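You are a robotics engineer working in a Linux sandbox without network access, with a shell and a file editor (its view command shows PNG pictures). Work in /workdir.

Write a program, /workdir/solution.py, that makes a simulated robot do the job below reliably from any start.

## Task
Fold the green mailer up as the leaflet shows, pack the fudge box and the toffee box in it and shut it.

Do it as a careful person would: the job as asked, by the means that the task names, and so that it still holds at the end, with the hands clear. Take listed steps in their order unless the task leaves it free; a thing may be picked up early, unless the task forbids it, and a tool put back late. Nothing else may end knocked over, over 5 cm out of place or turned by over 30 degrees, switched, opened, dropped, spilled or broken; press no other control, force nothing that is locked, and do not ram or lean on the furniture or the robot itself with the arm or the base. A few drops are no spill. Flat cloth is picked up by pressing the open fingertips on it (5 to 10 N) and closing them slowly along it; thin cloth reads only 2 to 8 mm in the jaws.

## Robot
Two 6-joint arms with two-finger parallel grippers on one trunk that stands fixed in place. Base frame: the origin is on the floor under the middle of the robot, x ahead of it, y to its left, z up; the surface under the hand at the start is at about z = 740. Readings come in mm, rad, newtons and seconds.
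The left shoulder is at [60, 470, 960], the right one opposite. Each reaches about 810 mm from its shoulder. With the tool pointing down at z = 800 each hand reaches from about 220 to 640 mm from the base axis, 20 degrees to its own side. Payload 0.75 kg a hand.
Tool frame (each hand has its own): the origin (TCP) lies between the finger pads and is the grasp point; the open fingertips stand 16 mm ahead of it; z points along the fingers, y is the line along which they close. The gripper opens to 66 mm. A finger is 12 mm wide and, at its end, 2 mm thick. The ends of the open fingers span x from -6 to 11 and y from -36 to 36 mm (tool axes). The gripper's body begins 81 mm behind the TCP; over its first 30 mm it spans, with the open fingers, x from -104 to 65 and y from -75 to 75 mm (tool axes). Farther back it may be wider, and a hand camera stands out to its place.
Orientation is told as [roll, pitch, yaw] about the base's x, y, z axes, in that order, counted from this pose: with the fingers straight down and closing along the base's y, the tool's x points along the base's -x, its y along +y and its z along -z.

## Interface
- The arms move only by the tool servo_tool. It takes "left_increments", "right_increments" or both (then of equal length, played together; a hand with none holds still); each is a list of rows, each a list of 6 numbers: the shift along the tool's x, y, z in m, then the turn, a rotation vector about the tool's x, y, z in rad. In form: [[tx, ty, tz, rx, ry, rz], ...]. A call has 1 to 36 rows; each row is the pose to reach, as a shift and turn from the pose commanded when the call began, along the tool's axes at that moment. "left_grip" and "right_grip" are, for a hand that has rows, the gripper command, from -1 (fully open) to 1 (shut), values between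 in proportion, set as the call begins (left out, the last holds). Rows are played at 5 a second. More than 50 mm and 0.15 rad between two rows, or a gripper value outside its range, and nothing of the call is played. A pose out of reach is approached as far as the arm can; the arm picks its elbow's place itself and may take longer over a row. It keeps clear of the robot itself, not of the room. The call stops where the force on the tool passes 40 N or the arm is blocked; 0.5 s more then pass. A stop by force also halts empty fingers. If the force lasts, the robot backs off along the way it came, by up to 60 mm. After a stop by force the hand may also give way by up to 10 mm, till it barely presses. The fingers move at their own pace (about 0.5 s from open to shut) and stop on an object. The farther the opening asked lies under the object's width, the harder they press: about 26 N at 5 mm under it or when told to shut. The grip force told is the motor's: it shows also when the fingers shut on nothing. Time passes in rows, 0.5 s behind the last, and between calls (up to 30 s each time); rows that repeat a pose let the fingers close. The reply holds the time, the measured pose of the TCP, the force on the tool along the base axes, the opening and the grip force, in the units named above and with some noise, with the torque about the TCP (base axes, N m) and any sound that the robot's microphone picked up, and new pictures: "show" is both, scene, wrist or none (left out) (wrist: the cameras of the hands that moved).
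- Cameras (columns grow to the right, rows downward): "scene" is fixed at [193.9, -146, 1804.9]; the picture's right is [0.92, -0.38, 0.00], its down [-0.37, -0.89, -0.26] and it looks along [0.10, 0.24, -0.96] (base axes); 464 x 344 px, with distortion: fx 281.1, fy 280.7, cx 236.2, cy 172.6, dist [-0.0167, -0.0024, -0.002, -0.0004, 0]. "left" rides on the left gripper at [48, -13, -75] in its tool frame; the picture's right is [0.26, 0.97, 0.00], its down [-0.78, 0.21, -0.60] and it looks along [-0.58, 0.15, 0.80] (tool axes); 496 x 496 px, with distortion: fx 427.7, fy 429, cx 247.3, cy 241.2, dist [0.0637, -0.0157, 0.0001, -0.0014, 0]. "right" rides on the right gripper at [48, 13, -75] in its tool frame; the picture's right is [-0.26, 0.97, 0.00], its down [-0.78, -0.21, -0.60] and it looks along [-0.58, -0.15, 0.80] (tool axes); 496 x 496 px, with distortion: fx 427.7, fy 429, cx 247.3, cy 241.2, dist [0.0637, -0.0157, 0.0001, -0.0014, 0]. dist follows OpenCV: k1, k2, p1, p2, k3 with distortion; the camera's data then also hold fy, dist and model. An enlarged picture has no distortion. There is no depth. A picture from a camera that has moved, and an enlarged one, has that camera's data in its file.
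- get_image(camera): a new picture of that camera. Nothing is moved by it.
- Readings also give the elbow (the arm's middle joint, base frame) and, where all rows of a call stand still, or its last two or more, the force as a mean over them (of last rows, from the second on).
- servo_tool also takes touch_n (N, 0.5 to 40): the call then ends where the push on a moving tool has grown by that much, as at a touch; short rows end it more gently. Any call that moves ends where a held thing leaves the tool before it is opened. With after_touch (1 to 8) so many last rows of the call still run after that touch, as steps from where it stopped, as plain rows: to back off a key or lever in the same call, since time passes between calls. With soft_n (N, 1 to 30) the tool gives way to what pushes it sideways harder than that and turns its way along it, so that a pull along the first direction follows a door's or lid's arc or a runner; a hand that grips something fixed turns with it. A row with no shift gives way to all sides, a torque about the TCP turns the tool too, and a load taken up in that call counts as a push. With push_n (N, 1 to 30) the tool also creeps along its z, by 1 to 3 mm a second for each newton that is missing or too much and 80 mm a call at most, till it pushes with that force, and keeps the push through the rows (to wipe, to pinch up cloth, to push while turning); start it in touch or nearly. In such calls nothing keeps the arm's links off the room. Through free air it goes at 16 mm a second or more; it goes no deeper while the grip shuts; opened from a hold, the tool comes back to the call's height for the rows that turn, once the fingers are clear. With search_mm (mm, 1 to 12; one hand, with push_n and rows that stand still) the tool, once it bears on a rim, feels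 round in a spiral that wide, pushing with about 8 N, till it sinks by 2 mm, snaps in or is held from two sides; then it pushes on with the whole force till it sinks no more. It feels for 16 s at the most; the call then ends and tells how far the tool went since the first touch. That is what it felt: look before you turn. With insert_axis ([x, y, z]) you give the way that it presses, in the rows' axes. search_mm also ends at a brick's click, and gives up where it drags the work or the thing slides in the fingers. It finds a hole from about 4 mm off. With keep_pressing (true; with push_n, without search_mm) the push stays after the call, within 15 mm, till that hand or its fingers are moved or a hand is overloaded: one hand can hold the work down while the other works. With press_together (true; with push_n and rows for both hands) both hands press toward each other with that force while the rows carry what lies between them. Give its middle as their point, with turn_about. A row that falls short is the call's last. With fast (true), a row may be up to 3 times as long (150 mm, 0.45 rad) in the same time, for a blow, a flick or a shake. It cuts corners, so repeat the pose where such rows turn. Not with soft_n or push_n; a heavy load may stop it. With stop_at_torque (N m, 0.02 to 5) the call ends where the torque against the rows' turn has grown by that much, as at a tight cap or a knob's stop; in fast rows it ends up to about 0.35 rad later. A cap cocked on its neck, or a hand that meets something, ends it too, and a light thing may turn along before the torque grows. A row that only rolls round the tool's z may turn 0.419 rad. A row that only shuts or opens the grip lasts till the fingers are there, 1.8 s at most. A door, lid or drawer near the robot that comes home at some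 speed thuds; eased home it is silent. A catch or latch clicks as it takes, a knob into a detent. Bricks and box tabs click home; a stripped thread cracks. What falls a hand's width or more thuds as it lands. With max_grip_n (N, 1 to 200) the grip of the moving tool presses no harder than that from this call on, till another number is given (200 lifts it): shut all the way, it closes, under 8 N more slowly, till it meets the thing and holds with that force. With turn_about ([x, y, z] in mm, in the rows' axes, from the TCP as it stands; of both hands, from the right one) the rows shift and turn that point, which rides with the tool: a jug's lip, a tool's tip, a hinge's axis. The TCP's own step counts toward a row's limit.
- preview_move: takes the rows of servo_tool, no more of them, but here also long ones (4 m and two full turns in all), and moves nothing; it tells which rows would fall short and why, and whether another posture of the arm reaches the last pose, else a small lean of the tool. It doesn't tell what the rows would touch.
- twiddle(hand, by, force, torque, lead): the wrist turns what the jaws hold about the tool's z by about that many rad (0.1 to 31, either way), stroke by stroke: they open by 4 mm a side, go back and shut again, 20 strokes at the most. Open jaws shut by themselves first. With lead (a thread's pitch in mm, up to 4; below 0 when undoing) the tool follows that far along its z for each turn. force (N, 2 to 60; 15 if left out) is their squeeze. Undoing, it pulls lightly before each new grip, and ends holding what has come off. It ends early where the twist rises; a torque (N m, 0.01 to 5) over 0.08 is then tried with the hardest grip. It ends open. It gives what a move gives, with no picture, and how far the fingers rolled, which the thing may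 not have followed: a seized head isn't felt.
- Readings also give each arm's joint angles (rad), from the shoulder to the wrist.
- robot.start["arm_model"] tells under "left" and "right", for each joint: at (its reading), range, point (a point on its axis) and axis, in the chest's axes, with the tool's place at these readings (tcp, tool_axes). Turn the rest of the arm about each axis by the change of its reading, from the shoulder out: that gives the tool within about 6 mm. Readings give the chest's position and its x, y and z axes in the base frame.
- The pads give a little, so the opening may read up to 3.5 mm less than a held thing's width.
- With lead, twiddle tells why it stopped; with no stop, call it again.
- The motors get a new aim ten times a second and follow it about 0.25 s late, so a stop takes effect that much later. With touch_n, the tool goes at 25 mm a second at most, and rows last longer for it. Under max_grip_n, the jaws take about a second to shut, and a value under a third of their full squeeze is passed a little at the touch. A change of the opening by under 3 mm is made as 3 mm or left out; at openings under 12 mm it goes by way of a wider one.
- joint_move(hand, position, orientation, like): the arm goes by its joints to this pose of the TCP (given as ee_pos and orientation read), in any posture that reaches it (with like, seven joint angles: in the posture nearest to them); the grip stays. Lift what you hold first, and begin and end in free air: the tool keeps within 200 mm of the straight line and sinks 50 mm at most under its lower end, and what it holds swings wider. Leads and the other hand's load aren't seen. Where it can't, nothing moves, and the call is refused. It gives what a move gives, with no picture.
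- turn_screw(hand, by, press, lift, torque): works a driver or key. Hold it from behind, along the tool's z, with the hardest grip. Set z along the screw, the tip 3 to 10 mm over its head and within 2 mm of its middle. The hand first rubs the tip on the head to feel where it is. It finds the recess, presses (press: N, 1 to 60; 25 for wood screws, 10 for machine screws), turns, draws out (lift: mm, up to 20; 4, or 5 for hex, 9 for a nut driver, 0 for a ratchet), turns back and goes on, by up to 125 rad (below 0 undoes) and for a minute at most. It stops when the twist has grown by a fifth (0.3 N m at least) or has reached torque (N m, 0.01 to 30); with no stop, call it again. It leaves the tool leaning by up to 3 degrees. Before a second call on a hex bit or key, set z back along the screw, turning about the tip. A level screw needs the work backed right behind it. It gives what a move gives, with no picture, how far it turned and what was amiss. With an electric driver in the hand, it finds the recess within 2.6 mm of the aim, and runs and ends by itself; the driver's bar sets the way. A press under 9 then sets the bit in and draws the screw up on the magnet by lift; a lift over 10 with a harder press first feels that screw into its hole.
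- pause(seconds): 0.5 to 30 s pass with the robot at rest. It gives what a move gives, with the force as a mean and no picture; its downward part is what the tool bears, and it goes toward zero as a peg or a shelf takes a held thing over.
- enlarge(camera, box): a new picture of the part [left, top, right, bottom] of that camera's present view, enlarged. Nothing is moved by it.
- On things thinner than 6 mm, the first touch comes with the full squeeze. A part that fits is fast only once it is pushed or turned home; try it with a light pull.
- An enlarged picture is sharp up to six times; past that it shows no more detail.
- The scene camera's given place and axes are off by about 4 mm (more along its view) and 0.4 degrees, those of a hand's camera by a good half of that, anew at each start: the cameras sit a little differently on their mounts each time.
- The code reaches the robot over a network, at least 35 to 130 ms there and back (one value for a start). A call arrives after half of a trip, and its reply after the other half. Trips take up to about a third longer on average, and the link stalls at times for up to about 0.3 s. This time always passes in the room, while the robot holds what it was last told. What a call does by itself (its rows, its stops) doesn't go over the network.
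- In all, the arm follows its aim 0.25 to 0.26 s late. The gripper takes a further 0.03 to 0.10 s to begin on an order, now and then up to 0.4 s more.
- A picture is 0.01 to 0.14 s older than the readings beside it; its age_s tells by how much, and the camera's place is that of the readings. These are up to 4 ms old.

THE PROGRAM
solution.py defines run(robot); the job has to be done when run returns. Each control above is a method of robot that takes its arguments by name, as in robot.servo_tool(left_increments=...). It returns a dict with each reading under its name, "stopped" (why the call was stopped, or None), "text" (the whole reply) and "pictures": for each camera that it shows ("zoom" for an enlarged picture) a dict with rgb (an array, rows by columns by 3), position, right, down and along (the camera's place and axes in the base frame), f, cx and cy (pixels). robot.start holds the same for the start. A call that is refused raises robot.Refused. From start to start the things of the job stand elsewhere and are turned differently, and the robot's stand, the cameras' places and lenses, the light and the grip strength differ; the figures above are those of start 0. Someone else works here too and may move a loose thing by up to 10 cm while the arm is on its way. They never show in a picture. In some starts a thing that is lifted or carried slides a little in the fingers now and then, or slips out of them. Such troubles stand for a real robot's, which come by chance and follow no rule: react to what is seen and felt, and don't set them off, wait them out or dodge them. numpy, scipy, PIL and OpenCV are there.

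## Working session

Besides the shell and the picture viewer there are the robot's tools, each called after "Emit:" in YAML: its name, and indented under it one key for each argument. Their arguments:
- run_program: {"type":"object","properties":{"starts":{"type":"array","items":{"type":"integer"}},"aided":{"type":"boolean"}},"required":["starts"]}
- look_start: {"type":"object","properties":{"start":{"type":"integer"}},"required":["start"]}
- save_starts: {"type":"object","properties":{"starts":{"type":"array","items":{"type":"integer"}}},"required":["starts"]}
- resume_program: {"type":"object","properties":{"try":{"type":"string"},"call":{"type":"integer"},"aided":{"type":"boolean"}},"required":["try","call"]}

Start 0 reads:
t: 0.0
left_ee_pos: [360.6, 451.4, 970.1]
left_orientation: [0.0, 0.009, 0.0]
left_force: [0.1, 0.6, -0.5]
left_ft_torque: [-0.02, 0.04, 0.02]
left_finger_gap: 66.1
left_gripper_force: 0.0
left_joint angles: [0.061, -0.134, 0.0, 2.03, 0.0, 1.257, 0.061]
left_elbow: [79.0, 468.8, 1265.0]
right_ee_pos: [353.9, 6.5, 984.9]
right_orientation: [-0.009, 0.003, 0.002]
right_force: [-0.6, -0.9, 0.3]
right_ft_torque: [0.0, -0.04, 0.04]
right_finger_gap: 66.1
right_gripper_force: 0.1
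right_joint angles: [1.018, 0.949, 0.0, 0.288, 0.0, 1.915, 1.016]
right_elbow: [205.8, -233.1, 1086.0]
chest position: [0.1, 0.0, 959.9]
chest axes: [[1.0, 0.0, 0.0], [0.0, 1.0, 0.0], [0.0, 0.0, 1.0]]
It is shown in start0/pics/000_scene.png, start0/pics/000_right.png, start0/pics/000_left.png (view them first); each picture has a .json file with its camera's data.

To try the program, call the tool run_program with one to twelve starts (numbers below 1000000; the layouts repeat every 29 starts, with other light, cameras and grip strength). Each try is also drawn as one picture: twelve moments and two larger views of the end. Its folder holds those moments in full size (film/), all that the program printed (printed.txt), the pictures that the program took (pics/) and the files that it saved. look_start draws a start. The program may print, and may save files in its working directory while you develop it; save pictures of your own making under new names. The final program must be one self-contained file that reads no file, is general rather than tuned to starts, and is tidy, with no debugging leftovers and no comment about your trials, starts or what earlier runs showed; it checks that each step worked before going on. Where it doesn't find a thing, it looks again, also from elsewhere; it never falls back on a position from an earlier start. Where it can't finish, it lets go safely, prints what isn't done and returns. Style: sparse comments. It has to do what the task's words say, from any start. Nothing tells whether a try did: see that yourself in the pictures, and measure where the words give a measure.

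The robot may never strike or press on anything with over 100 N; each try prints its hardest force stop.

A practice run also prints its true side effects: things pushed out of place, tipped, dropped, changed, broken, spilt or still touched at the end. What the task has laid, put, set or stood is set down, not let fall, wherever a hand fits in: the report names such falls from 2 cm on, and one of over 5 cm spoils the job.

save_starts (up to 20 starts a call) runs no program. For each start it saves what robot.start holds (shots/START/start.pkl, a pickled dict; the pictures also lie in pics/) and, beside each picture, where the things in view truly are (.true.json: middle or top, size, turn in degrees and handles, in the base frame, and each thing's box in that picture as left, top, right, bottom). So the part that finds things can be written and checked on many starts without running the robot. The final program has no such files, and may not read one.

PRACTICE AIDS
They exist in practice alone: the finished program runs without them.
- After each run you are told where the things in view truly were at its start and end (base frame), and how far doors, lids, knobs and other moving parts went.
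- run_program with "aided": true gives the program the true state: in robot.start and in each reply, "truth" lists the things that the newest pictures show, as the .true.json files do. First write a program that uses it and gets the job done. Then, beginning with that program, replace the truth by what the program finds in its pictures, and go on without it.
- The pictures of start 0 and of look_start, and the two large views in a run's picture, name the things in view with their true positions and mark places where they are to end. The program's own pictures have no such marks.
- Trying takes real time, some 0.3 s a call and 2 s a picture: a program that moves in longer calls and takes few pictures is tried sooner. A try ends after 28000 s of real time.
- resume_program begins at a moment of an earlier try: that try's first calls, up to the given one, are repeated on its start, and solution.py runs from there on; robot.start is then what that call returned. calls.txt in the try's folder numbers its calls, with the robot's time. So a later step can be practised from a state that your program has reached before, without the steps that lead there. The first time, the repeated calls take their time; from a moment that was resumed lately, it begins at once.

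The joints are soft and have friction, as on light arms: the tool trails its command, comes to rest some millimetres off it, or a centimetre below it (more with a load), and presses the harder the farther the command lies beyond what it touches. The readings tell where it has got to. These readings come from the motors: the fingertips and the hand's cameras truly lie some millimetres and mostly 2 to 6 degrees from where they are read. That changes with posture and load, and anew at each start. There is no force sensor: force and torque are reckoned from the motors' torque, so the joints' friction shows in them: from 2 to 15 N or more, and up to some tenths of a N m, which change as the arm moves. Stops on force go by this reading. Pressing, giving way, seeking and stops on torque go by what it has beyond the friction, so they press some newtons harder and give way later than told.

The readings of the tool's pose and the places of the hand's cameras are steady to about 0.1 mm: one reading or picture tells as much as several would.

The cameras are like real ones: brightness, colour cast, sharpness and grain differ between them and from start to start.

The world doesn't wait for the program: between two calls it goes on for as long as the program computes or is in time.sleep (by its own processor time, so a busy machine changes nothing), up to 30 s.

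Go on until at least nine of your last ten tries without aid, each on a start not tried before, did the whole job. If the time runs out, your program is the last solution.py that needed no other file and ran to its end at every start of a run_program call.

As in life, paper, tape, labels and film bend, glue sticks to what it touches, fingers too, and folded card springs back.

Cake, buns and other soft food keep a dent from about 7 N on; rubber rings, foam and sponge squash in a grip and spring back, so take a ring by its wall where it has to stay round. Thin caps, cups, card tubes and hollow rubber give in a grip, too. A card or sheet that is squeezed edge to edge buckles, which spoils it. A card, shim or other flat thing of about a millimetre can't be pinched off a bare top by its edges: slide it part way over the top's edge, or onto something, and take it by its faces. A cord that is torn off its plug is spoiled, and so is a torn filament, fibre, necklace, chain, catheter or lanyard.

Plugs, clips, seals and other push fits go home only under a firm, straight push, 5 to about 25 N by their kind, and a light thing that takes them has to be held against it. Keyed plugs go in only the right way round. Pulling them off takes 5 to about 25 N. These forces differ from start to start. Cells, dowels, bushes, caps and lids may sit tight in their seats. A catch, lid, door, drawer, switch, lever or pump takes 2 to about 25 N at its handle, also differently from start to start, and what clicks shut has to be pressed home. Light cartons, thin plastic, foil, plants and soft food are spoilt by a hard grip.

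```bash
cd /workdir; ls -laR . | head -50; cat start0/pics/*.json; nproc; python3 -V; pip list 2>/dev/null
```

```text
.:
total 16
drwxr-xr-x  4 agent agent 4096 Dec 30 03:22 .
drwxr-xr-x 22 root  root  4096 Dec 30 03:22 ..
drwxr-xr-x  2 agent agent 4096 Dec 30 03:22 pics
drwxr-xr-x  3 agent agent 4096 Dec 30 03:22 start0

./pics:
total 8
drwxr-xr-x 2 agent agent 4096 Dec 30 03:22 .
drwxr-xr-x 4 agent agent 4096 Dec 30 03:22 ..

./start0:
total 12
drwxr-xr-x 3 agent agent 4096 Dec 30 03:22 .
drwxr-xr-x 4 agent agent 4096 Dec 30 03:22 ..
drwxr-xr-x 2 agent agent 4096 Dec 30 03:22 pics

./start0/pics:
total 880
drwxr-xr-x 2 agent agent   4096 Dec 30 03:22 .
drwxr-xr-x 3 agent agent   4096 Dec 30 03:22 ..
-rw-r--r-- 1 agent agent    274 Jan  1  1970 000_left.json
-rw-r--r-- 1 agent agent 275829 Jan  1  1970 000_left.png
-rw-r--r-- 1 agent agent    275 Jan  1  1970 000_right.json
-rw-r--r-- 1 agent agent 342460 Jan  1  1970 000_right.png
-rw-r--r-- 1 agent agent    276 Jan  1  1970 000_scene.json
-rw-r--r-- 1 agent agent 254557 Jan  1  1970 000_scene.png
{"position": [312.1, 438.1, 1045.4], "right": [-0.2568, 0.9665, 0.0025], "down": [0.7809, 0.206, 0.5897], "along": [0.5694, 0.1533, -0.8076], "f": 427.7, "cx": 247.3, "cy": 241.2, "fy": 429.0, "dist": [0.0637, -0.0157, 0.0001, -0.0014, 0], "model": "radial", "age_s": 0.114}{"position": [306.4, 18.9, 1059.8], "right": [0.2535, 0.9673, -0.0083], "down": [0.7787, -0.199, 0.5951], "along": [0.5739, -0.1572, -0.8037], "f": 427.7, "cx": 247.3, "cy": 241.2, "fy": 429.0, "dist": [0.0637, -0.0157, 0.0001, -0.0014, 0], "model": "radial", "age_s": 0.133}{"position": [193.9, -146.0, 1804.9], "right": [0.923, -0.3848, 0.0], "down": [-0.3713, -0.8906, -0.2628], "along": [0.1011, 0.2425, -0.9649], "f": 281.1, "cx": 236.2, "cy": 172.6, "fy":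 280.7, "dist": [-0.0167, -0.0024, -0.002, -0.0004, 0], "model": "radial", "age_s": 0.113}2
Python 3.13.15
```

View /workdir/start0/pics/000_scene.png

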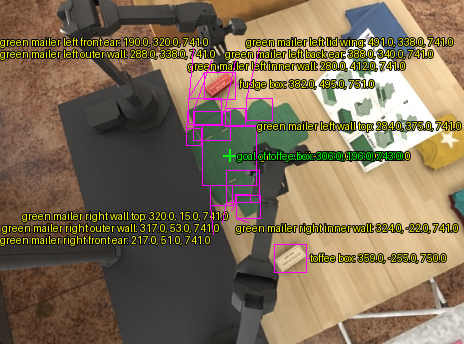

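View /workdir/start0/pics/000_right.png

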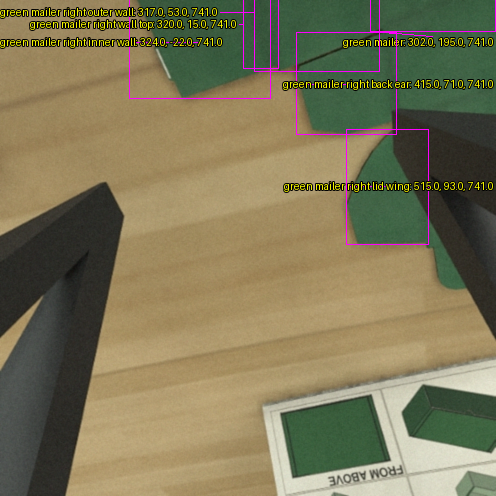

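View /workdir/start0/pics/000_left.png

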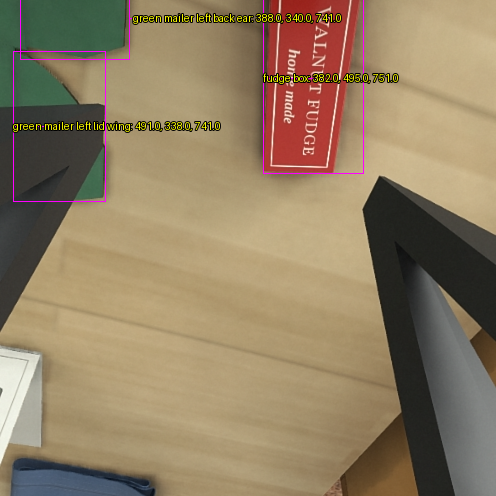

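Emit:
save_starts:
  starts: [0,1,2,3,4,5,6,7,8,9,10,11,12,13,14,15,16,17,18,19]

```text
shots/0: start.pkl, pics/000_scene.true.json, pics/000_right.true.json, pics/000_left.true.json
shots/1: start.pkl, pics/000_scene.true.json, pics/000_right.true.json, pics/000_left.true.json
shots/2: start.pkl, pics/000_scene.true.json, pics/000_right.true.json, pics/000_left.true.json
shots/3: start.pkl, pics/000_scene.true.json, pics/000_right.true.json, pics/000_left.true.json
shots/4: start.pkl, pics/000_scene.true.json, pics/000_right.true.json, pics/000_left.true.json
shots/5: start.pkl, pics/000_scene.true.json, pics/000_right.true.json, pics/000_left.true.json
shots/6: start.pkl, pics/000_scene.true.json, pics/000_right.true.json, pics/000_left.true.json
shots/7: start.pkl, pics/000_scene.true.json, pics/000_right.true.json, pics/000_left.true.json
shots/8: start.pkl, pics/000_scene.true.json, pics/000_right.true.json, pics/000_left.true.json
shots/9: start.pkl, pics/000_scene.true.json, pics/000_right.true.json, pics/000_left.true.json
shots/10: start.pkl, pics/000_scene.true.json, pics/000_right.true.json, pics/000_left.true.json
shots/11: start.pkl, pics/000_scene.true.json, pics/000_right.true.json, pics/000_left.true.json
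shots/12: start.pkl, pics/000_scene.true.json, pics/000_right.true.json, pics/000_left.true.json
shots/13: start.pkl, pics/000_scene.true.json, pics/000_right.true.json, pics/000_left.true.json
shots/14: start.pkl, pics/000_scene.true.json, pics/000_right.true.json, pics/000_left.true.json
shots/15: start.pkl, pics/000_scene.true.json, pics/000_right.true.json, pics/000_left.true.json
shots/16: start.pkl, pics/000_scene.true.json, pics/000_right.true.json, pics/000_left.true.json
shots/17: start.pkl, pics/000_scene.true.json, pics/000_right.true.json, pics/000_left.true.json
shots/18: start.pkl, pics/000_scene.true.json, pics/000_right.true.json, pics/000_left.true.json
shots/19: start.pkl, pics/000_scene.true.json, pics/000_right.true.json, pics/000_left.true.json
```

```bash
cd /workdir; ls -R shots | head -40; cat shots/0/pics/*scene*.true.json; python3 -c "
import numpy, scipy, cv2, PIL; print(numpy.__version__, scipy.__version__, cv2.__version__)
import matplotlib" ; free -g; df -h .
```

```text
shots:
0
1
10
11
12
13
14
15
16
17
18
19
2
3
4
5
6
7
8
9

shots/0:
pics
start.pkl

shots/0/pics:
000_left.json
000_left.png
000_left.true.json
000_right.json
000_right.png
000_right.true.json
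000_scene.json
000_scene.png
000_scene.true.json

shots/1:
pics
start.pkl
{"time_s": 0.0, "things": [{"name": "green mailer", "centre": [302.0, 195.0, 741.0], "size": [216.0, 133.0, 3.0], "yaw": -84.0, "tilt": 0, "foot_top_z": [740.0, 743.0], "box": [202, 125, 256, 185]}, {"name": "fudge box", "centre": [382.0, 495.0, 751.0], "size": [120.0, 52.0, 22.0], "yaw": 18.0, "tilt": 0, "foot_top_z": [740.0, 762.0], "box": [204, 72, 235, 99]}, {"name": "green mailer inside", "top": [306.0, 196.0, 743.0], "size": [172.0, 106.0], "yaw": -84.0}, {"name": "toffee box", "centre": [359.0, -255.0, 750.0], "size": [105.0, 48.0, 20.0], "yaw": -170.0, "tilt": 0, "foot_top_z": [740.0, 760.0], "box": [274, 244, 306, 272]}, {"name": "green mailer left inner wall", "centre": [280.0, 412.0, 741.0], "handles": [[278.0, 439.0, 741.0]], "moves": "turns", "axis": [0.99, 0.1, 0.0], "pivot": [284.0, 379.0, 741.0], "now": 0.0, "shut_open": [90.0, 0.0], "box": [188, 98, 221, 124]}, {"name": "green mailer right wall top", "centre": [320.0, 15.0, 741.0], "moves": "turns", "axis": [-0.99, -0.1, 0.0], "pivot": [320.0, 19.0, 741.0], "now": 0.0, "shut_open": [90.0, 0.0], "box": [235, 194, 250, 202]}, {"name": "green mailer right inner wall", "centre": [324.0, -22.0, 741.0], "handles": [[327.0, -48.0, 741.0]], "moves": "turns", "axis": [-0.99, -0.1, 0.0], "pivot": [321.0, 12.0, 741.0], "now": 0.0, "shut_open": [90.0, 0.0], "box": [236, 195, 260, 218]}, {"name": "green mailer left wall top", "centre": [284.0, 375.0, 741.0], "moves": "turns", "axis": [0.99, 0.1, 0.0], "pivot": [285.0, 372.0, 741.0], "now": 0.0, "shut_open": [90.0, 0.0], "box": [194, 111, 222, 125]}, {"name": "green mailer right outer wall", "centre": [317.0, 53.0, 741.0], "moves": "turns", "axis": [-0.99, -0.1, 0.0], "pivot": [313.0, 88.0, 741.0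], "now": 0.0, "shut_open": [90.0, 0.0], "box": [226, 170, 259, 202]}, {"name": "green mailer left back ear", "centre": [388.0, 340.0, 741.0], "handles": [[382.0, 364.0, 741.0]], "moves": "turns", "axis": [0.99, 0.1, 0.0], "pivot": [393.0, 310.0, 741.0], "now": 0.0, "shut_open": [90.0, 0.0], "box": [225, 108, 245, 126]}, {"name": "green mailer right back ear", "centre": [415.0, 71.0, 741.0], "handles": [[414.0, 46.0, 741.0]], "moves": "turns", "axis": [-0.99, -0.1, 0.0], "pivot": [414.0, 101.0, 741.0], "now": 0.0, "shut_open": [90.0, 0.0]}, {"name": "green mailer left outer wall", "centre": [288.0, 338.0, 741.0], "moves": "turns", "axis": [0.99, 0.1, 0.0], "pivot": [291.0, 303.0, 741.0], "now": 0.0, "shut_open": [90.0, 0.0], "box": [193, 111, 230, 140]}, {"name": "green mailer right front ear", "centre": [217.0, 51.0, 741.0], "handles": [[223.0, 27.0, 741.0]], "moves": "turns", "axis": [-0.99, -0.1, 0.0], "pivot": [212.0, 81.0, 741.0], "now": -0.0, "shut_open": [90.0, 0.0], "box": [210, 185, 232, 205]}, {"name": "green mailer left lid wing", "centre": [491.0, 338.0, 741.0], "handles": [[502.0, 365.0, 741.0]], "moves": "turns", "axis": [0.99, 0.1, 0.0], "pivot": [490.0, 312.0, 741.0], "now": 0.0, "shut_open": [90.0, 0.0], "box": [246, 98, 272, 120]}, {"name": "green mailer right lid wing", "centre": [515.0, 93.0, 741.0], "handles": [[531.0, 69.0, 741.0]], "moves": "turns", "axis": [-0.99, -0.1, 0.0], "pivot": [510.0, 119.0, 741.0], "now": 0.0, "shut_open": [90.0, 0.0]}, {"name": "green mailer left front ear", "centre": [190.0, 320.0, 741.0], "handles": [[191.0, 344.0, 741.0]], "moves": "turns", "axis": [0.99, 0.1, 0.0], "pivot": [191.0, 290.0, 741.0], "now": -0.0, "shut_open": [90.0, 0.0], "box": [186, 128, 201, 145]}]}2.3.5 1.16.1 4.12.0
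               total        used        free      shared  buff/cache   available
Mem:               3           0           3           0           0           3
Swap:              0           0           0
Filesystem      Size  Used Avail Use% Mounted on
/dev/vda        252G  1.4G   80G   2% /Traceback (most recent call last):
  File "<string>", line 3, in <module>
    import matplotlib
ModuleNotFoundError: No module named 'matplotlib'
```

```bash
cd /workdir; ls; python3 -c "
import pickle, json
s=pickle.load(open('shots/0/start.pkl','rb'))
for k,v in s.items():
    if k=='pictures':
        for c,p in v.items(): print(c,{a:(b if a!='rgb' else b.shape) for a,b in p.items()})
    else: print(k, repr(v)[:2500])
"
python3 - <<'E'
import json
for i in range(20):
    t=json.load(open(f'/workdir/shots/{i}/pics/000_scene.true.json'))['things']
    print(i,[(x['name'],x['centre'],x['size'],x['yaw']) for x in t if 'size' in x and 'centre' in x])
E
```

```text
pics
shots
start0
stopped None
text 't: 0.0\nleft_ee_pos: [360.6, 451.4, 970.1]\nleft_orientation: [0.0, 0.009, 0.0]\nleft_force: [0.1, 0.6, -0.5]\nleft_ft_torque: [-0.02, 0.04, 0.02]\nleft_finger_gap: 66.1\nleft_gripper_force: 0.0\nleft_joint angles: [0.061, -0.134, 0.0, 2.03, 0.0, 1.257, 0.061]\nleft_elbow: [79.0, 468.8, 1265.0]\nright_ee_pos: [353.9, 6.5, 984.9]\nright_orientation: [-0.009, 0.003, 0.002]\nright_force: [-0.6, -0.9, 0.3]\nright_ft_torque: [0.0, -0.04, 0.04]\nright_finger_gap: 66.1\nright_gripper_force: 0.1\nright_joint angles: [1.018, 0.949, 0.0, 0.288, 0.0, 1.915, 1.016]\nright_elbow: [205.8, -233.1, 1086.0]\nchest position: [0.1, 0.0, 959.9]\nchest axes: [[1.0, 0.0, 0.0], [0.0, 1.0, 0.0], [0.0, 0.0, 1.0]]'
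t 0.0
left_ee_pos [360.6, 451.4, 970.1]
left_orientation [0.0, 0.009, 0.0]
left_force [0.1, 0.6, -0.5]
left_ft_torque [-0.02, 0.04, 0.02]
left_finger_gap 66.1
left_gripper_force 0.0
left_joint angles [0.061, -0.134, 0.0, 2.03, 0.0, 1.257, 0.061]
left_elbow [79.0, 468.8, 1265.0]
right_ee_pos [353.9, 6.5, 984.9]
right_orientation [-0.009, 0.003, 0.002]
right_force [-0.6, -0.9, 0.3]
right_ft_torque [0.0, -0.04, 0.04]
right_finger_gap 66.1
right_gripper_force 0.1
right_joint angles [1.018, 0.949, 0.0, 0.288, 0.0, 1.915, 1.016]
right_elbow [205.8, -233.1, 1086.0]
chest position [0.1, 0.0, 959.9]
chest axes [[1.0, 0.0, 0.0], [0.0, 1.0, 0.0], [0.0, 0.0, 1.0]]
scene {'position': array([ 193.9, -146. , 1804.9]), 'right': array([ 0.923 , -0.3848,  0.    ]), 'down': array([-0.3713, -0.8906, -0.2628]), 'along': array([ 0.1011,  0.2425, -0.9649]), 'f': 281.1, 'cx': 236.2, 'cy': 172.6, 'fy': 280.7, 'dist': array([-0.0167, -0.0024, -0.002 , -0.0004,  0.    ]), 'model': 'radial', 'age_s': 0.113, 'rgb': (344, 464, 3)}
right {'position': array([ 306.4,   18.9, 1059.8]), 'right': array([ 0.2535,  0.9673, -0.0083]), 'down': array([ 0.7787, -0.199 ,  0.5951]), 'along': array([ 0.5739, -0.1572, -0.8037]), 'f': 427.7, 'cx': 247.3, 'cy': 241.2, 'fy': 429.0, 'dist': array([ 0.0637, -0.0157,  0.0001, -0.0014,  0.    ]), 'model': 'radial', 'age_s': 0.133, 'rgb': (496, 496, 3)}
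left {'position': array([ 312.1,  438.1, 1045.4]), 'right': array([-0.2568,  0.9665,  0.0025]), 'down': array([0.7809, 0.206 , 0.5897]), 'along': array([ 0.5694,  0.1533, -0.8076]), 'f': 427.7, 'cx': 247.3, 'cy': 241.2, 'fy': 429.0, 'dist': array([ 0.0637, -0.0157,  0.0001, -0.0014,  0.    ]), 'model': 'radial', 'age_s': 0.114, 'rgb': (496, 496, 3)}
arm_model {'left': {'at': [0.06161, -0.13474, 0.00017, 2.02982, 0.00087, 1.25594, 0.06074], 'range': [[-3.05433, 3.05433], [-1.81514, 1.22173], [0.0, 0.0], [0.03491, 3.10669], [-3.05433, 3.05433], [-1.8326, 2.19911], [-3.05433, 3.05433]], 'point': [[60.0, 470.0, -48.1], [60.0, 470.0, 0.0], [60.0, 470.0, 0.0], [78.7, 468.8, 305.3], [267.9, 457.2, 241.6], [362.5, 451.3, 209.7], [361.5, 451.3, 105.0]], 'axis': [[0.0, 0.0, -1.0], [0.0616, 0.9981, 0.0], [0.0, 0.0, 0.0], [0.0616, 0.9981, 0.0], [-0.9461, 0.0584, 0.3186], [0.0613, 0.9981, -0.0008], [0.0095, 0.0002, 1.0]], 'slides': [False, False, False, False, False, False, False], 'tcp': [360.7, 451.3, 10.0], 'tool_axes': [[-1.0, -0.0001, 0.0087], [-0.0001, 1.0, -0.0002], [-0.0087, -0.0002, -1.0]]}, 'right': {'at': [1.01823, 0.94911, 0.0, 0.28763, -0.00035, 1.91393, 1.01526], 'range': [[-3.05433, 3.05433], [-1.81514, 1.22173], [0.0, 0.0], [0.03491, 3.10669], [-3.05433, 3.05433], [-1.8326, 2.19911], [-3.05433, 3.05433]], 'point': [[60.0, -470.0, -48.1], [60.0, -470.0, 0.0], [60.0, -470.0, 0.0], [206.2, -232.9, 126.3], [305.4, -72.1, 191.9], [355.0, 8.3, 224.7], [354.5, 7.5, 120.0]], 'axis': [[0.0, 0.0, 1.0], [-0.8512, 0.5249, 0.0], [0.0, 0.0, 0.0], [-0.8512, 0.5249, 0.0], [0.4959, 0.8041, 0.3279], [-0.8511, 0.525, -0.0003], [-0.0045, -0.0079, -1.0]], 'slides': [False, False, False, False, False, False, False], 'tcp': [354.1, 6.7, 25.0], 'tool_axes': [[-1.0, -0.0019, 0.0038], [-0.002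, 1.0, -0.0079], [-0.0037, -0.0079, -1.0]]}}
0 [('green mailer', [302.0, 195.0, 741.0], [216.0, 133.0, 3.0], -84.0), ('fudge box', [382.0, 495.0, 751.0], [120.0, 52.0, 22.0], 18.0), ('toffee box', [359.0, -255.0, 750.0], [105.0, 48.0, 20.0], -170.0)]
1 [('green mailer', [368.0, 219.0, 741.0], [216.0, 133.0, 3.0], -66.0), ('fudge box', [397.0, 548.0, 751.0], [120.0, 52.0, 22.0], 36.0), ('toffee box', [373.0, -232.0, 750.0], [105.0, 48.0, 20.0], 169.0)]
2 [('green mailer', [235.0, 51.0, 741.0], [216.0, 133.0, 3.0], -83.0), ('fudge box', [277.0, 442.0, 751.0], [120.0, 52.0, 22.0], 49.0), ('toffee box', [271.0, -287.0, 750.0], [105.0, 48.0, 20.0], 92.0), ('mailer leaflet', [751.0, 162.0, 873.0], [420.0, 193.0, 265.0], -101.0)]
3 [('green mailer', [274.0, -132.0, 741.0], [216.0, 133.0, 3.0], -100.0), ('fudge box', [345.0, 338.0, 751.0], [120.0, 52.0, 22.0], 135.0), ('toffee box', [345.0, -375.0, 750.0], [105.0, 48.0, 20.0], -67.0)]
4 [('green mailer', [366.0, 144.0, 741.0], [216.0, 133.0, 3.0], -69.0), ('fudge box', [427.0, 391.0, 751.0], [120.0, 52.0, 22.0], 7.0), ('toffee box', [373.0, -355.0, 750.0], [105.0, 48.0, 20.0], 71.0)]
5 [('green mailer', [284.0, 39.0, 741.0], [216.0, 133.0, 3.0], -69.0), ('fudge box', [330.0, 423.0, 751.0], [120.0, 52.0, 22.0], 38.0), ('toffee box', [368.0, -279.0, 750.0], [105.0, 48.0, 20.0], -144.0)]
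6 [('green mailer', [283.0, -124.0, 741.0], [216.0, 133.0, 3.0], -105.0), ('fudge box', [380.0, 322.0, 751.0], [120.0, 52.0, 22.0], 128.0), ('toffee box', [341.0, -426.0, 750.0], [105.0, 48.0, 20.0], -58.0)]
7 [('green mailer', [291.0, -87.0, 741.0], [216.0, 133.0, 3.0], -57.0), ('fudge box', [352.0, 307.0, 751.0], [120.0, 52.0, 22.0], 127.0), ('toffee box', [355.0, -395.0, 750.0], [105.0, 48.0, 20.0], -116.0)]
8 [('green mailer', [367.0, 125.0, 741.0], [216.0, 133.0, 3.0], -62.0), ('fudge box', [431.0, 474.0, 751.0], [120.0, 52.0, 22.0], 80.0), ('toffee box', [434.0, -263.0, 750.0], [105.0, 48.0, 20.0], -15.0)]
9 [('green mailer', [329.0, -77.0, 741.0], [216.0, 133.0, 3.0], -130.0), ('fudge box', [374.0, 345.0, 751.0], [120.0, 52.0, 22.0], -173.0), ('toffee box', [322.0, -391.0, 750.0], [105.0, 48.0, 20.0], 53.0)]
10 [('green mailer', [295.0, -59.0, 741.0], [216.0, 133.0, 3.0], -71.0), ('fudge box', [364.0, 382.0, 751.0], [120.0, 52.0, 22.0], -110.0), ('toffee box', [330.0, -391.0, 750.0], [105.0, 48.0, 20.0], 97.0)]
11 [('green mailer', [289.0, 27.0, 741.0], [216.0, 133.0, 3.0], -94.0), ('fudge box', [297.0, 384.0, 751.0], [120.0, 52.0, 22.0], -43.0), ('toffee box', [280.0, -298.0, 750.0], [105.0, 48.0, 20.0], 24.0)]
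12 [('green mailer', [296.0, 4.0, 741.0], [216.0, 133.0, 3.0], -122.0), ('fudge box', [343.0, 384.0, 751.0], [120.0, 52.0, 22.0], -116.0)]
13 [('green mailer', [260.0, -1.0, 741.0], [216.0, 133.0, 3.0], -70.0), ('fudge box', [315.0, 338.0, 751.0], [120.0, 52.0, 22.0], -90.0), ('toffee box', [278.0, -367.0, 750.0], [105.0, 48.0, 20.0], 24.0)]
14 [('green mailer', [263.0, 106.0, 741.0], [216.0, 133.0, 3.0], -82.0), ('fudge box', [287.0, 459.0, 751.0], [120.0, 52.0, 22.0], -128.0), ('toffee box', [298.0, -252.0, 750.0], [105.0, 48.0, 20.0], -148.0)]
15 [('green mailer', [296.0, -104.0, 741.0], [216.0, 133.0, 3.0], -68.0), ('fudge box', [388.0, 326.0, 751.0], [120.0, 52.0, 22.0], -117.0), ('toffee box', [436.0, -494.0, 750.0], [105.0, 48.0, 20.0], 154.0)]
16 [('green mailer', [292.0, -4.0, 741.0], [216.0, 133.0, 3.0], -86.0), ('fudge box', [381.0, 320.0, 751.0], [120.0, 52.0, 22.0], -11.0), ('toffee box', [325.0, -384.0, 750.0], [105.0, 48.0, 20.0], -127.0)]
17 [('green mailer', [349.0, 142.0, 741.0], [216.0, 133.0, 3.0], -69.0), ('fudge box', [402.0, 411.0, 751.0], [120.0, 52.0, 22.0], -14.0), ('toffee box', [364.0, -302.0, 750.0], [105.0, 48.0, 20.0], -85.0)]
18 [('green mailer', [344.0, -173.0, 741.0], [216.0, 133.0, 3.0], -119.0), ('fudge box', [378.0, 340.0, 751.0], [120.0, 52.0, 22.0], -25.0), ('toffee box', [402.0, -476.0, 750.0], [105.0, 48.0, 20.0], 59.0)]
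19 [('green mailer', [261.0, 28.0, 741.0], [216.0, 133.0, 3.0], -82.0), ('fudge box', [276.0, 341.0, 751.0], [120.0, 52.0, 22.0], -163.0), ('toffee box', [293.0, -373.0, 750.0], [105.0, 48.0, 20.0], 44.0)]
```

Emit:
save_starts:
  starts: [20,21,22,23,24,25,26,27,28]

```text
shots/20: start.pkl, pics/000_scene.true.json, pics/000_right.true.json, pics/000_left.true.json
shots/21: start.pkl, pics/000_scene.true.json, pics/000_right.true.json, pics/000_left.true.json
shots/22: start.pkl, pics/000_scene.true.json, pics/000_right.true.json, pics/000_left.true.json
shots/23: start.pkl, pics/000_scene.true.json, pics/000_right.true.json, pics/000_left.true.json
shots/24: start.pkl, pics/000_scene.true.json, pics/000_right.true.json, pics/000_left.true.json
shots/25: start.pkl, pics/000_scene.true.json, pics/000_right.true.json, pics/000_left.true.json
shots/26: start.pkl, pics/000_scene.true.json, pics/000_right.true.json, pics/000_left.true.json
shots/27: start.pkl, pics/000_scene.true.json, pics/000_right.true.json, pics/000_left.true.json
shots/28: start.pkl, pics/000_scene.true.json, pics/000_right.true.json, pics/000_left.true.json
```

```bash
cd /workdir; python3 - <<'E'
import json, pickle, cv2, numpy as np
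for i in range(20,29):
    t=json.load(open(f'/workdir/shots/{i}/pics/000_scene.true.json'))['things']
    print(i,[(x['name'],x['centre'],x['size'],x['yaw']) for x in t if 'size' in x and 'centre' in x])
ims=[pickle.load(open(f'shots/{i}/start.pkl','rb'))['pictures']['scene']['rgb'] for i in range(29)]
print(set(i.shape for i in ims))
for k in range(3):
    sub=[cv2.resize(x,(464,344)) for x in ims[k*12:k*12+12]]
    while len(sub)<12: sub.append(np.zeros_like(sub[0]))
    m=np.vstack([np.hstack(sub[r*4:r*4+4]) for r in range(3)])
    cv2.imwrite(f'pics/m{k}.png',m[...,::-1])
E
```

```text
20 [('green mailer', [276.0, 39.0, 741.0], [216.0, 133.0, 3.0], -110.0), ('fudge box', [372.0, 539.0, 751.0], [120.0, 52.0, 22.0], -169.0), ('toffee box', [312.0, -302.0, 750.0], [105.0, 48.0, 20.0], 76.0)]
21 [('green mailer', [236.0, -61.0, 741.0], [216.0, 133.0, 3.0], -95.0), ('fudge box', [332.0, 302.0, 751.0], [120.0, 52.0, 22.0], 173.0), ('toffee box', [275.0, -440.0, 750.0], [105.0, 48.0, 20.0], -97.0)]
22 [('green mailer', [323.0, 133.0, 741.0], [216.0, 133.0, 3.0], -83.0), ('fudge box', [339.0, 503.0, 751.0], [120.0, 52.0, 22.0], -45.0), ('toffee box', [330.0, -224.0, 750.0], [105.0, 48.0, 20.0], 22.0)]
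23 [('green mailer', [313.0, 154.0, 741.0], [216.0, 133.0, 3.0], -70.0), ('fudge box', [380.0, 452.0, 751.0], [120.0, 52.0, 22.0], -170.0), ('toffee box', [361.0, -265.0, 750.0], [105.0, 48.0, 20.0], -134.0)]
24 [('green mailer', [304.0, 16.0, 741.0], [216.0, 133.0, 3.0], -70.0), ('fudge box', [385.0, 412.0, 751.0], [120.0, 52.0, 22.0], 73.0), ('toffee box', [358.0, -284.0, 750.0], [105.0, 48.0, 20.0], -4.0)]
25 [('green mailer', [313.0, 23.0, 741.0], [216.0, 133.0, 3.0], -121.0), ('fudge box', [347.0, 360.0, 751.0], [120.0, 52.0, 22.0], 169.0), ('toffee box', [329.0, -400.0, 750.0], [105.0, 48.0, 20.0], 146.0)]
26 [('green mailer', [271.0, 145.0, 741.0], [216.0, 133.0, 3.0], -120.0), ('fudge box', [277.0, 461.0, 751.0], [120.0, 52.0, 22.0], 111.0), ('toffee box', [322.0, -331.0, 750.0], [105.0, 48.0, 20.0], 82.0)]
27 [('green mailer', [262.0, 92.0, 741.0], [216.0, 133.0, 3.0], -67.0), ('fudge box', [303.0, 490.0, 751.0], [120.0, 52.0, 22.0], -123.0), ('toffee box', [280.0, -274.0, 750.0], [105.0, 48.0, 20.0], 80.0)]
28 [('green mailer', [258.0, -21.0, 741.0], [216.0, 133.0, 3.0], -85.0), ('fudge box', [278.0, 328.0, 751.0], [120.0, 52.0, 22.0], -32.0), ('toffee box', [271.0, -376.0, 750.0], [105.0, 48.0, 20.0], 130.0)]
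{(344, 464, 3)}
```

View /workdir/pics/m0.png

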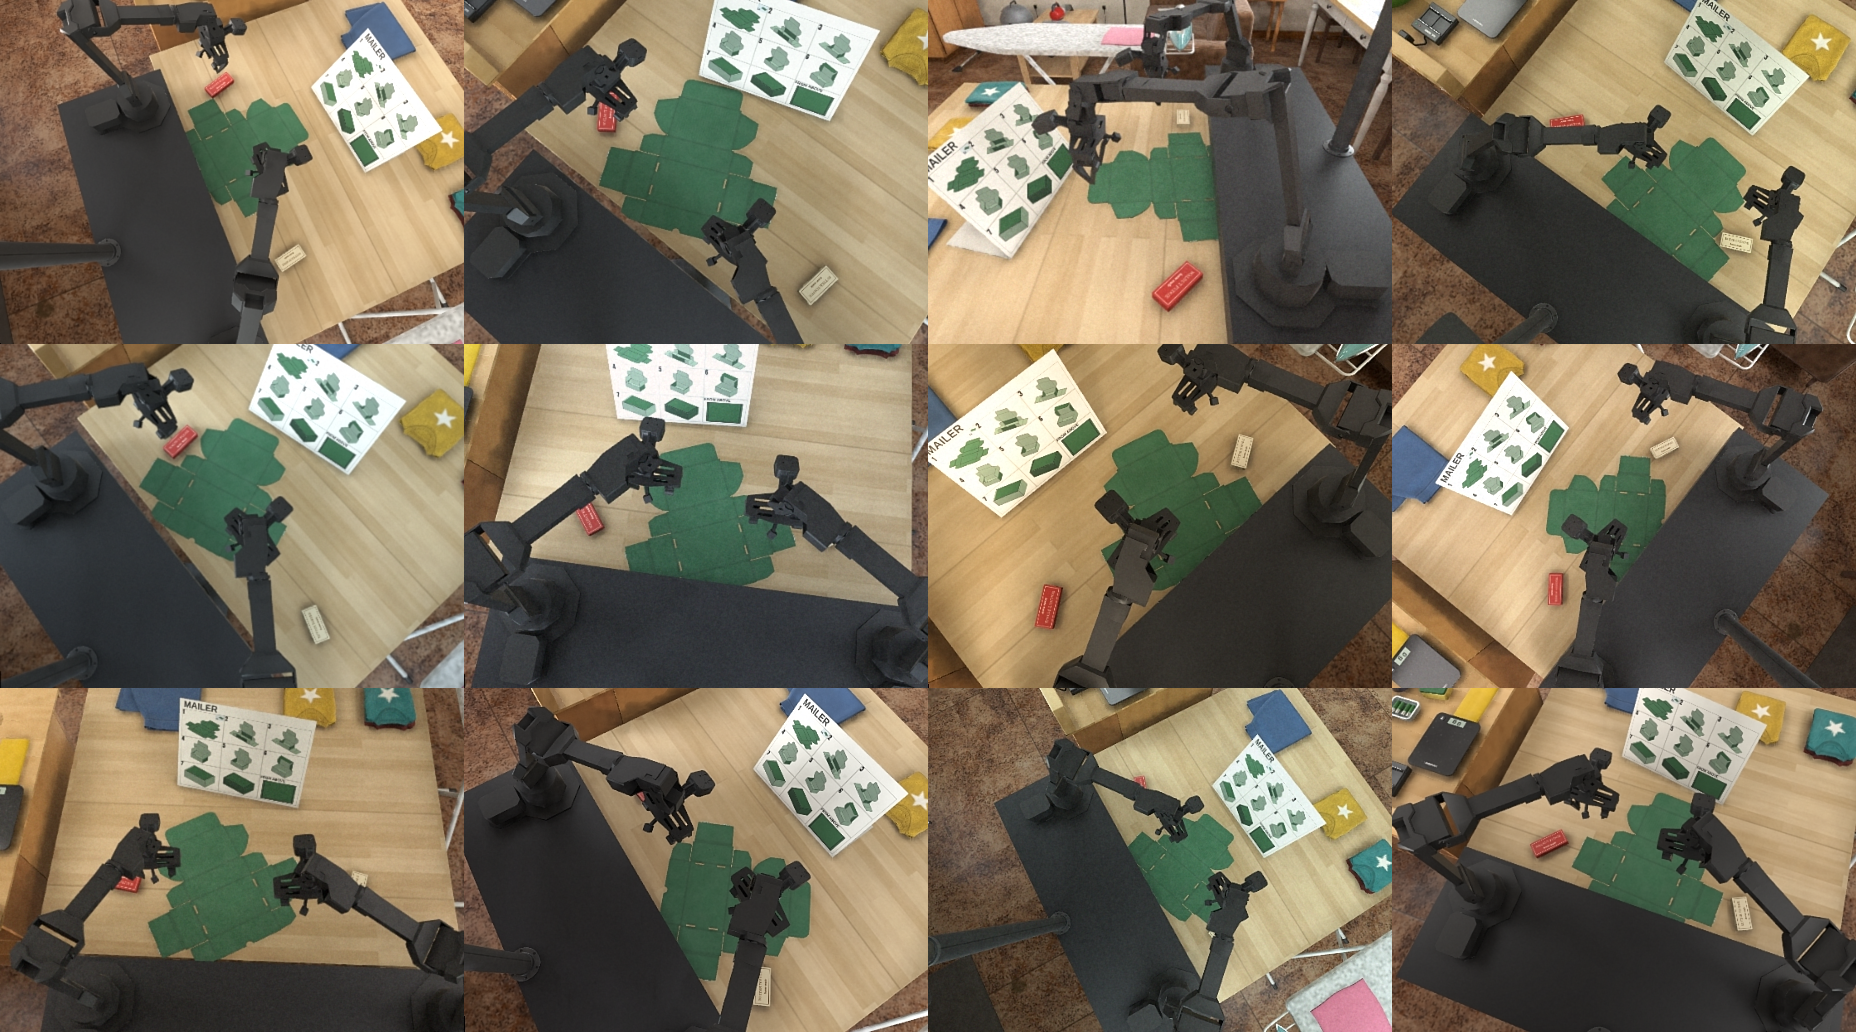

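```bash
cd /workdir; cat > solution.py <<'E'
import numpy as np
def run(robot):
    for box in ([170,0,325,125],[176,10,246,70],[215,15,285,75],[255,20,325,80],[176,50,246,110],[215,55,285,115],[250,60,320,120],[140,115,330,280]):
        r=robot.enlarge(camera='scene',box=box)
        print(r['text'], r['pictures']['zoom']['rgb'].shape, {k:v for k,v in r['pictures']['zoom'].items() if k!='rgb'})
E
```

```text
(no output)
```

Emit:
run_program:
  starts: [8]
  aided: true

```text
start 8: the program ran to its end; ended at 1 s after 8 calls; force stops 0; side effects: none; picture: runs/003_start8/film.png
truly, at the start (base frame, mm): green mailer middle [367.0, 125.0, 741.0], turned -62.0 degrees; fudge box middle [431.0, 474.0, 751.0], turned 80.0 degrees; green mailer inside top [371.0, 127.0, 743.0], turned -62.0 degrees; toffee box middle [434.0, -263.0, 750.0], turned -15.0 degrees; green mailer left back ear middle [392.0, 291.0, 741.0], turned to 0.0 degrees (shut 90.0, open 0.0); green mailer left wall top middle [282.0, 285.0, 741.0], turned to 0.0 degrees (shut 90.0, open 0.0); green mailer left outer wall middle [300.0, 252.0, 741.0], turned to 0.0 degrees (shut 90.0, open 0.0); green mailer left inner wall middle [265.0, 318.0, 741.0], turned to 0.0 degrees (shut 90.0, open 0.0); green mailer left lid wing middle [488.0, 328.0, 741.0], turned to 0.0 degrees (shut 90.0, open 0.0); green mailer back wall middle [457.0, 173.0, 741.0], turned to -0.0 degrees (shut 90.0, open 0.0); green mailer lid middle [544.0, 219.0, 741.0], turned to 0.0 degrees (shut 90.0, open 0.0); green mailer left front ear middle [216.0, 198.0, 741.0], turned to -0.0 degrees (shut 90.0, open 0.0); green mailer right front ear middle [342.0, -41.0, 741.0], turned to -0.0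 degrees (shut 90.0, open 0.0); green mailer tuck flap middle [629.0, 264.0, 741.0], turned to -0.0 degrees (shut 90.0, open 0.0); green mailer front wall middle [278.0, 78.0, 741.0], turned to 0.0 degrees (shut 90.0, open 0.0); green mailer right outer wall middle [434.0, -1.0, 741.0], turned to 0.0 degrees (shut 90.0, open 0.0)
truly, at the end (base frame, mm): green mailer middle [367.0, 125.0, 741.0], turned -62.0 degrees; fudge box middle [431.0, 474.0, 751.0], turned 80.0 degrees; green mailer inside top [371.0, 127.0, 743.0], turned -62.0 degrees; toffee box middle [434.0, -263.0, 750.0], turned -15.0 degrees; green mailer left back ear middle [392.0, 291.0, 741.0], turned to 0.0 degrees (shut 90.0, open 0.0); green mailer left wall top middle [282.0, 285.0, 741.0], turned to 0.0 degrees (shut 90.0, open 0.0); green mailer left outer wall middle [300.0, 252.0, 741.0], turned to 0.0 degrees (shut 90.0, open 0.0); green mailer left inner wall middle [265.0, 318.0, 741.0], turned to 0.0 degrees (shut 90.0, open 0.0); green mailer left lid wing middle [488.0, 328.0, 741.0], turned to 0.0 degrees (shut 90.0, open 0.0); green mailer back wall middle [457.0, 173.0, 741.0], turned to -0.0 degrees (shut 90.0, open 0.0); green mailer lid middle [544.0, 219.0, 741.0], turned to 0.0 degrees (shut 90.0, open 0.0); green mailer left front ear middle [216.0, 198.0, 741.0], turned to -0.0 degrees (shut 90.0, open 0.0); green mailer right front ear middle [342.0, -41.0, 741.0], turned to -0.0 degrees (shut 90.0, open 0.0); green mailer front wall middle [278.0, 78.0, 741.0], turned to 0.0 degrees (shut 90.0, open 0.0); green mailer tuck flap middle [629.0, 264.0, 741.0], turned to -0.0 degrees (shut 90.0, open 0.0); green mailer right outer wall middle [434.0, -1.0, 741.0], turned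 to 0.0 degrees (shut 90.0, open 0.0)
truly, parts that move: green mailer left back ear turns from 90 (shut) to 0 (open) degrees: 0 at the start, 0 to 0 on the way, 0 at the end; green mailer left wall top turns from 90 (shut) to 0 (open) degrees: 0 at the start, 0 to 0 on the way, 0 at the end; green mailer left outer wall turns from 90 (shut) to 0 (open) degrees: 0 at the start, 0 to 0 on the way, 0 at the end; green mailer left inner wall turns from 90 (shut) to 0 (open) degrees: 0 at the start, 0 to 0 on the way, 0 at the end; green mailer left lid wing turns from 90 (shut) to 0 (open) degrees: 0 at the start, 0 to 0 on the way, 0 at the end; green mailer back wall turns from 90 (shut) to 0 (open) degrees: -0 at the start, -0 to -0 on the way, -0 at the end; green mailer lid turns from 90 (shut) to 0 (open) degrees: 0 at the start, 0 to 0 on the way, 0 at the end; green mailer left front ear turns from 90 (shut) to 0 (open) degrees: -0 at the start, -0 to -0 on the way, -0 at the end
2.78 times; it has an f, cx and cy of its own (348, 464, 3) {'position': array([ -49.3,   80.8, 2102.3]), 'right': array([ 0.0475, -0.9989,  0.    ]), 'down': array([-0.9223, -0.0438, -0.3839]), 'along': array([ 0.3835,  0.0182, -0.9234]), 'f': 1279.9, 'cx': 200.3, 'cy': 480.1, 'age_s': 0.049}
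5.78 times; it has an f, cx and cy of its own (348, 464, 3) {'position': array([ -49.3,   80.8, 2102.3]), 'right': array([ 0.0475, -0.9989,  0.    ]), 'down': array([-0.9223, -0.0438, -0.3839]), 'along': array([ 0.3835,  0.0182, -0.9234]), 'f': 2665.9, 'cx': 377.8, 'cy': 941.5, 'age_s': 0.046}
5.78 times; it has an f, cx and cy of its own (348, 464, 3) {'position': array([ -49.3,   80.8, 2102.3]), 'right': array([ 0.0475, -0.9989,  0.    ]), 'down': array([-0.9223, -0.0438, -0.3839]), 'along': array([ 0.3835,  0.0182, -0.9234]), 'f': 2665.9, 'cx': 151.9, 'cy': 912.7, 'age_s': 0.027}
5.78 times; it has an f, cx and cy of its own (348, 464, 3) {'position': array([ -49.3,   80.8, 2102.3]), 'right': array([ 0.0475, -0.9989,  0.    ]), 'down': array([-0.9223, -0.0438, -0.3839]), 'along': array([ 0.3835,  0.0182, -0.9234]), 'f': 2665.9, 'cx': -79.6, 'cy': 883.8, 'age_s': 0.047}
5.80 times; it has an f, cx and cy of its own (348, 464, 3) {'position': array([ -49.3,   80.8, 2102.3]), 'right': array([ 0.0475, -0.9989,  0.    ]), 'down': array([-0.9223, -0.0438, -0.3839]), 'along': array([ 0.3835,  0.0182, -0.9234]), 'f': 2673.3, 'cx': 378.0, 'cy': 711.3, 'age_s': 0.025}
5.79 times; it has an f, cx and cy of its own (348, 464, 3) {'position': array([ -49.3,   80.8, 2102.3]), 'right': array([ 0.0475, -0.9989,  0.    ]), 'down': array([-0.9223, -0.0438, -0.3839]), 'along': array([ 0.3835,  0.0182, -0.9234]), 'f': 2669.6, 'cx': 152.0, 'cy': 681.5, 'age_s': 0.025}
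5.79 times; it has an f, cx and cy of its own (348, 464, 3) {'position': array([ -49.3,   80.8, 2102.3]), 'right': array([ 0.0475, -0.9989,  0.    ]), 'down': array([-0.9223, -0.0438, -0.3839]), 'along': array([ 0.3835,  0.0182, -0.9234]), 'f': 2669.6, 'cx': -50.8, 'cy': 652.6, 'age_s': 0.035}
2.10 times; it has an f, cx and cy of its own (348, 464, 3) {'position': array([ -49.3,   80.8, 2102.3]), 'right': array([ 0.0475, -0.9989,  0.    ]), 'down': array([-0.9223, -0.0438, -0.3839]), 'along': array([ 0.3835,  0.0182, -0.9234]), 'f': 968.9, 'cx': 234.3, 'cy': 121.1, 'age_s': 0.036}
```

```bash
cd /workdir; ls runs/003_start8 runs/003_start8/*/; python3 - <<'E'
import cv2,glob,numpy as np
f=sorted(glob.glob('runs/003_start8/pics/*zoom*.png'))
ims=[cv2.imread(x) for x in f]
m=np.vstack([np.hstack(ims[1:4]),np.hstack(ims[4:7])])
cv2.imwrite('pics/leaf.png',cv2.resize(m,None,fx=1.4,fy=1.4,interpolation=cv2.INTER_CUBIC))
E
```

```text
runs/003_start8:
calls.txt
film
film.png
pics
printed.txt
solution.py

runs/003_start8/film/:
00_0s.png
01_0s.png
02_0s.png
03_0s.png
04_0s.png
05_0s.png
06_1s.png
07_1s.png
08_1s.png
09_1s.png
10_1s.png
11_1s.png

runs/003_start8/pics/:
000_left.json
000_left.png
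000_right.json
000_right.png
000_scene.json
000_scene.png
001_zoom.json
001_zoom.png
002_zoom.json
002_zoom.png
003_zoom.json
003_zoom.png
004_zoom.json
004_zoom.png
005_zoom.json
005_zoom.png
006_zoom.json
006_zoom.png
007_zoom.json
007_zoom.png
008_zoom.json
008_zoom.png
```

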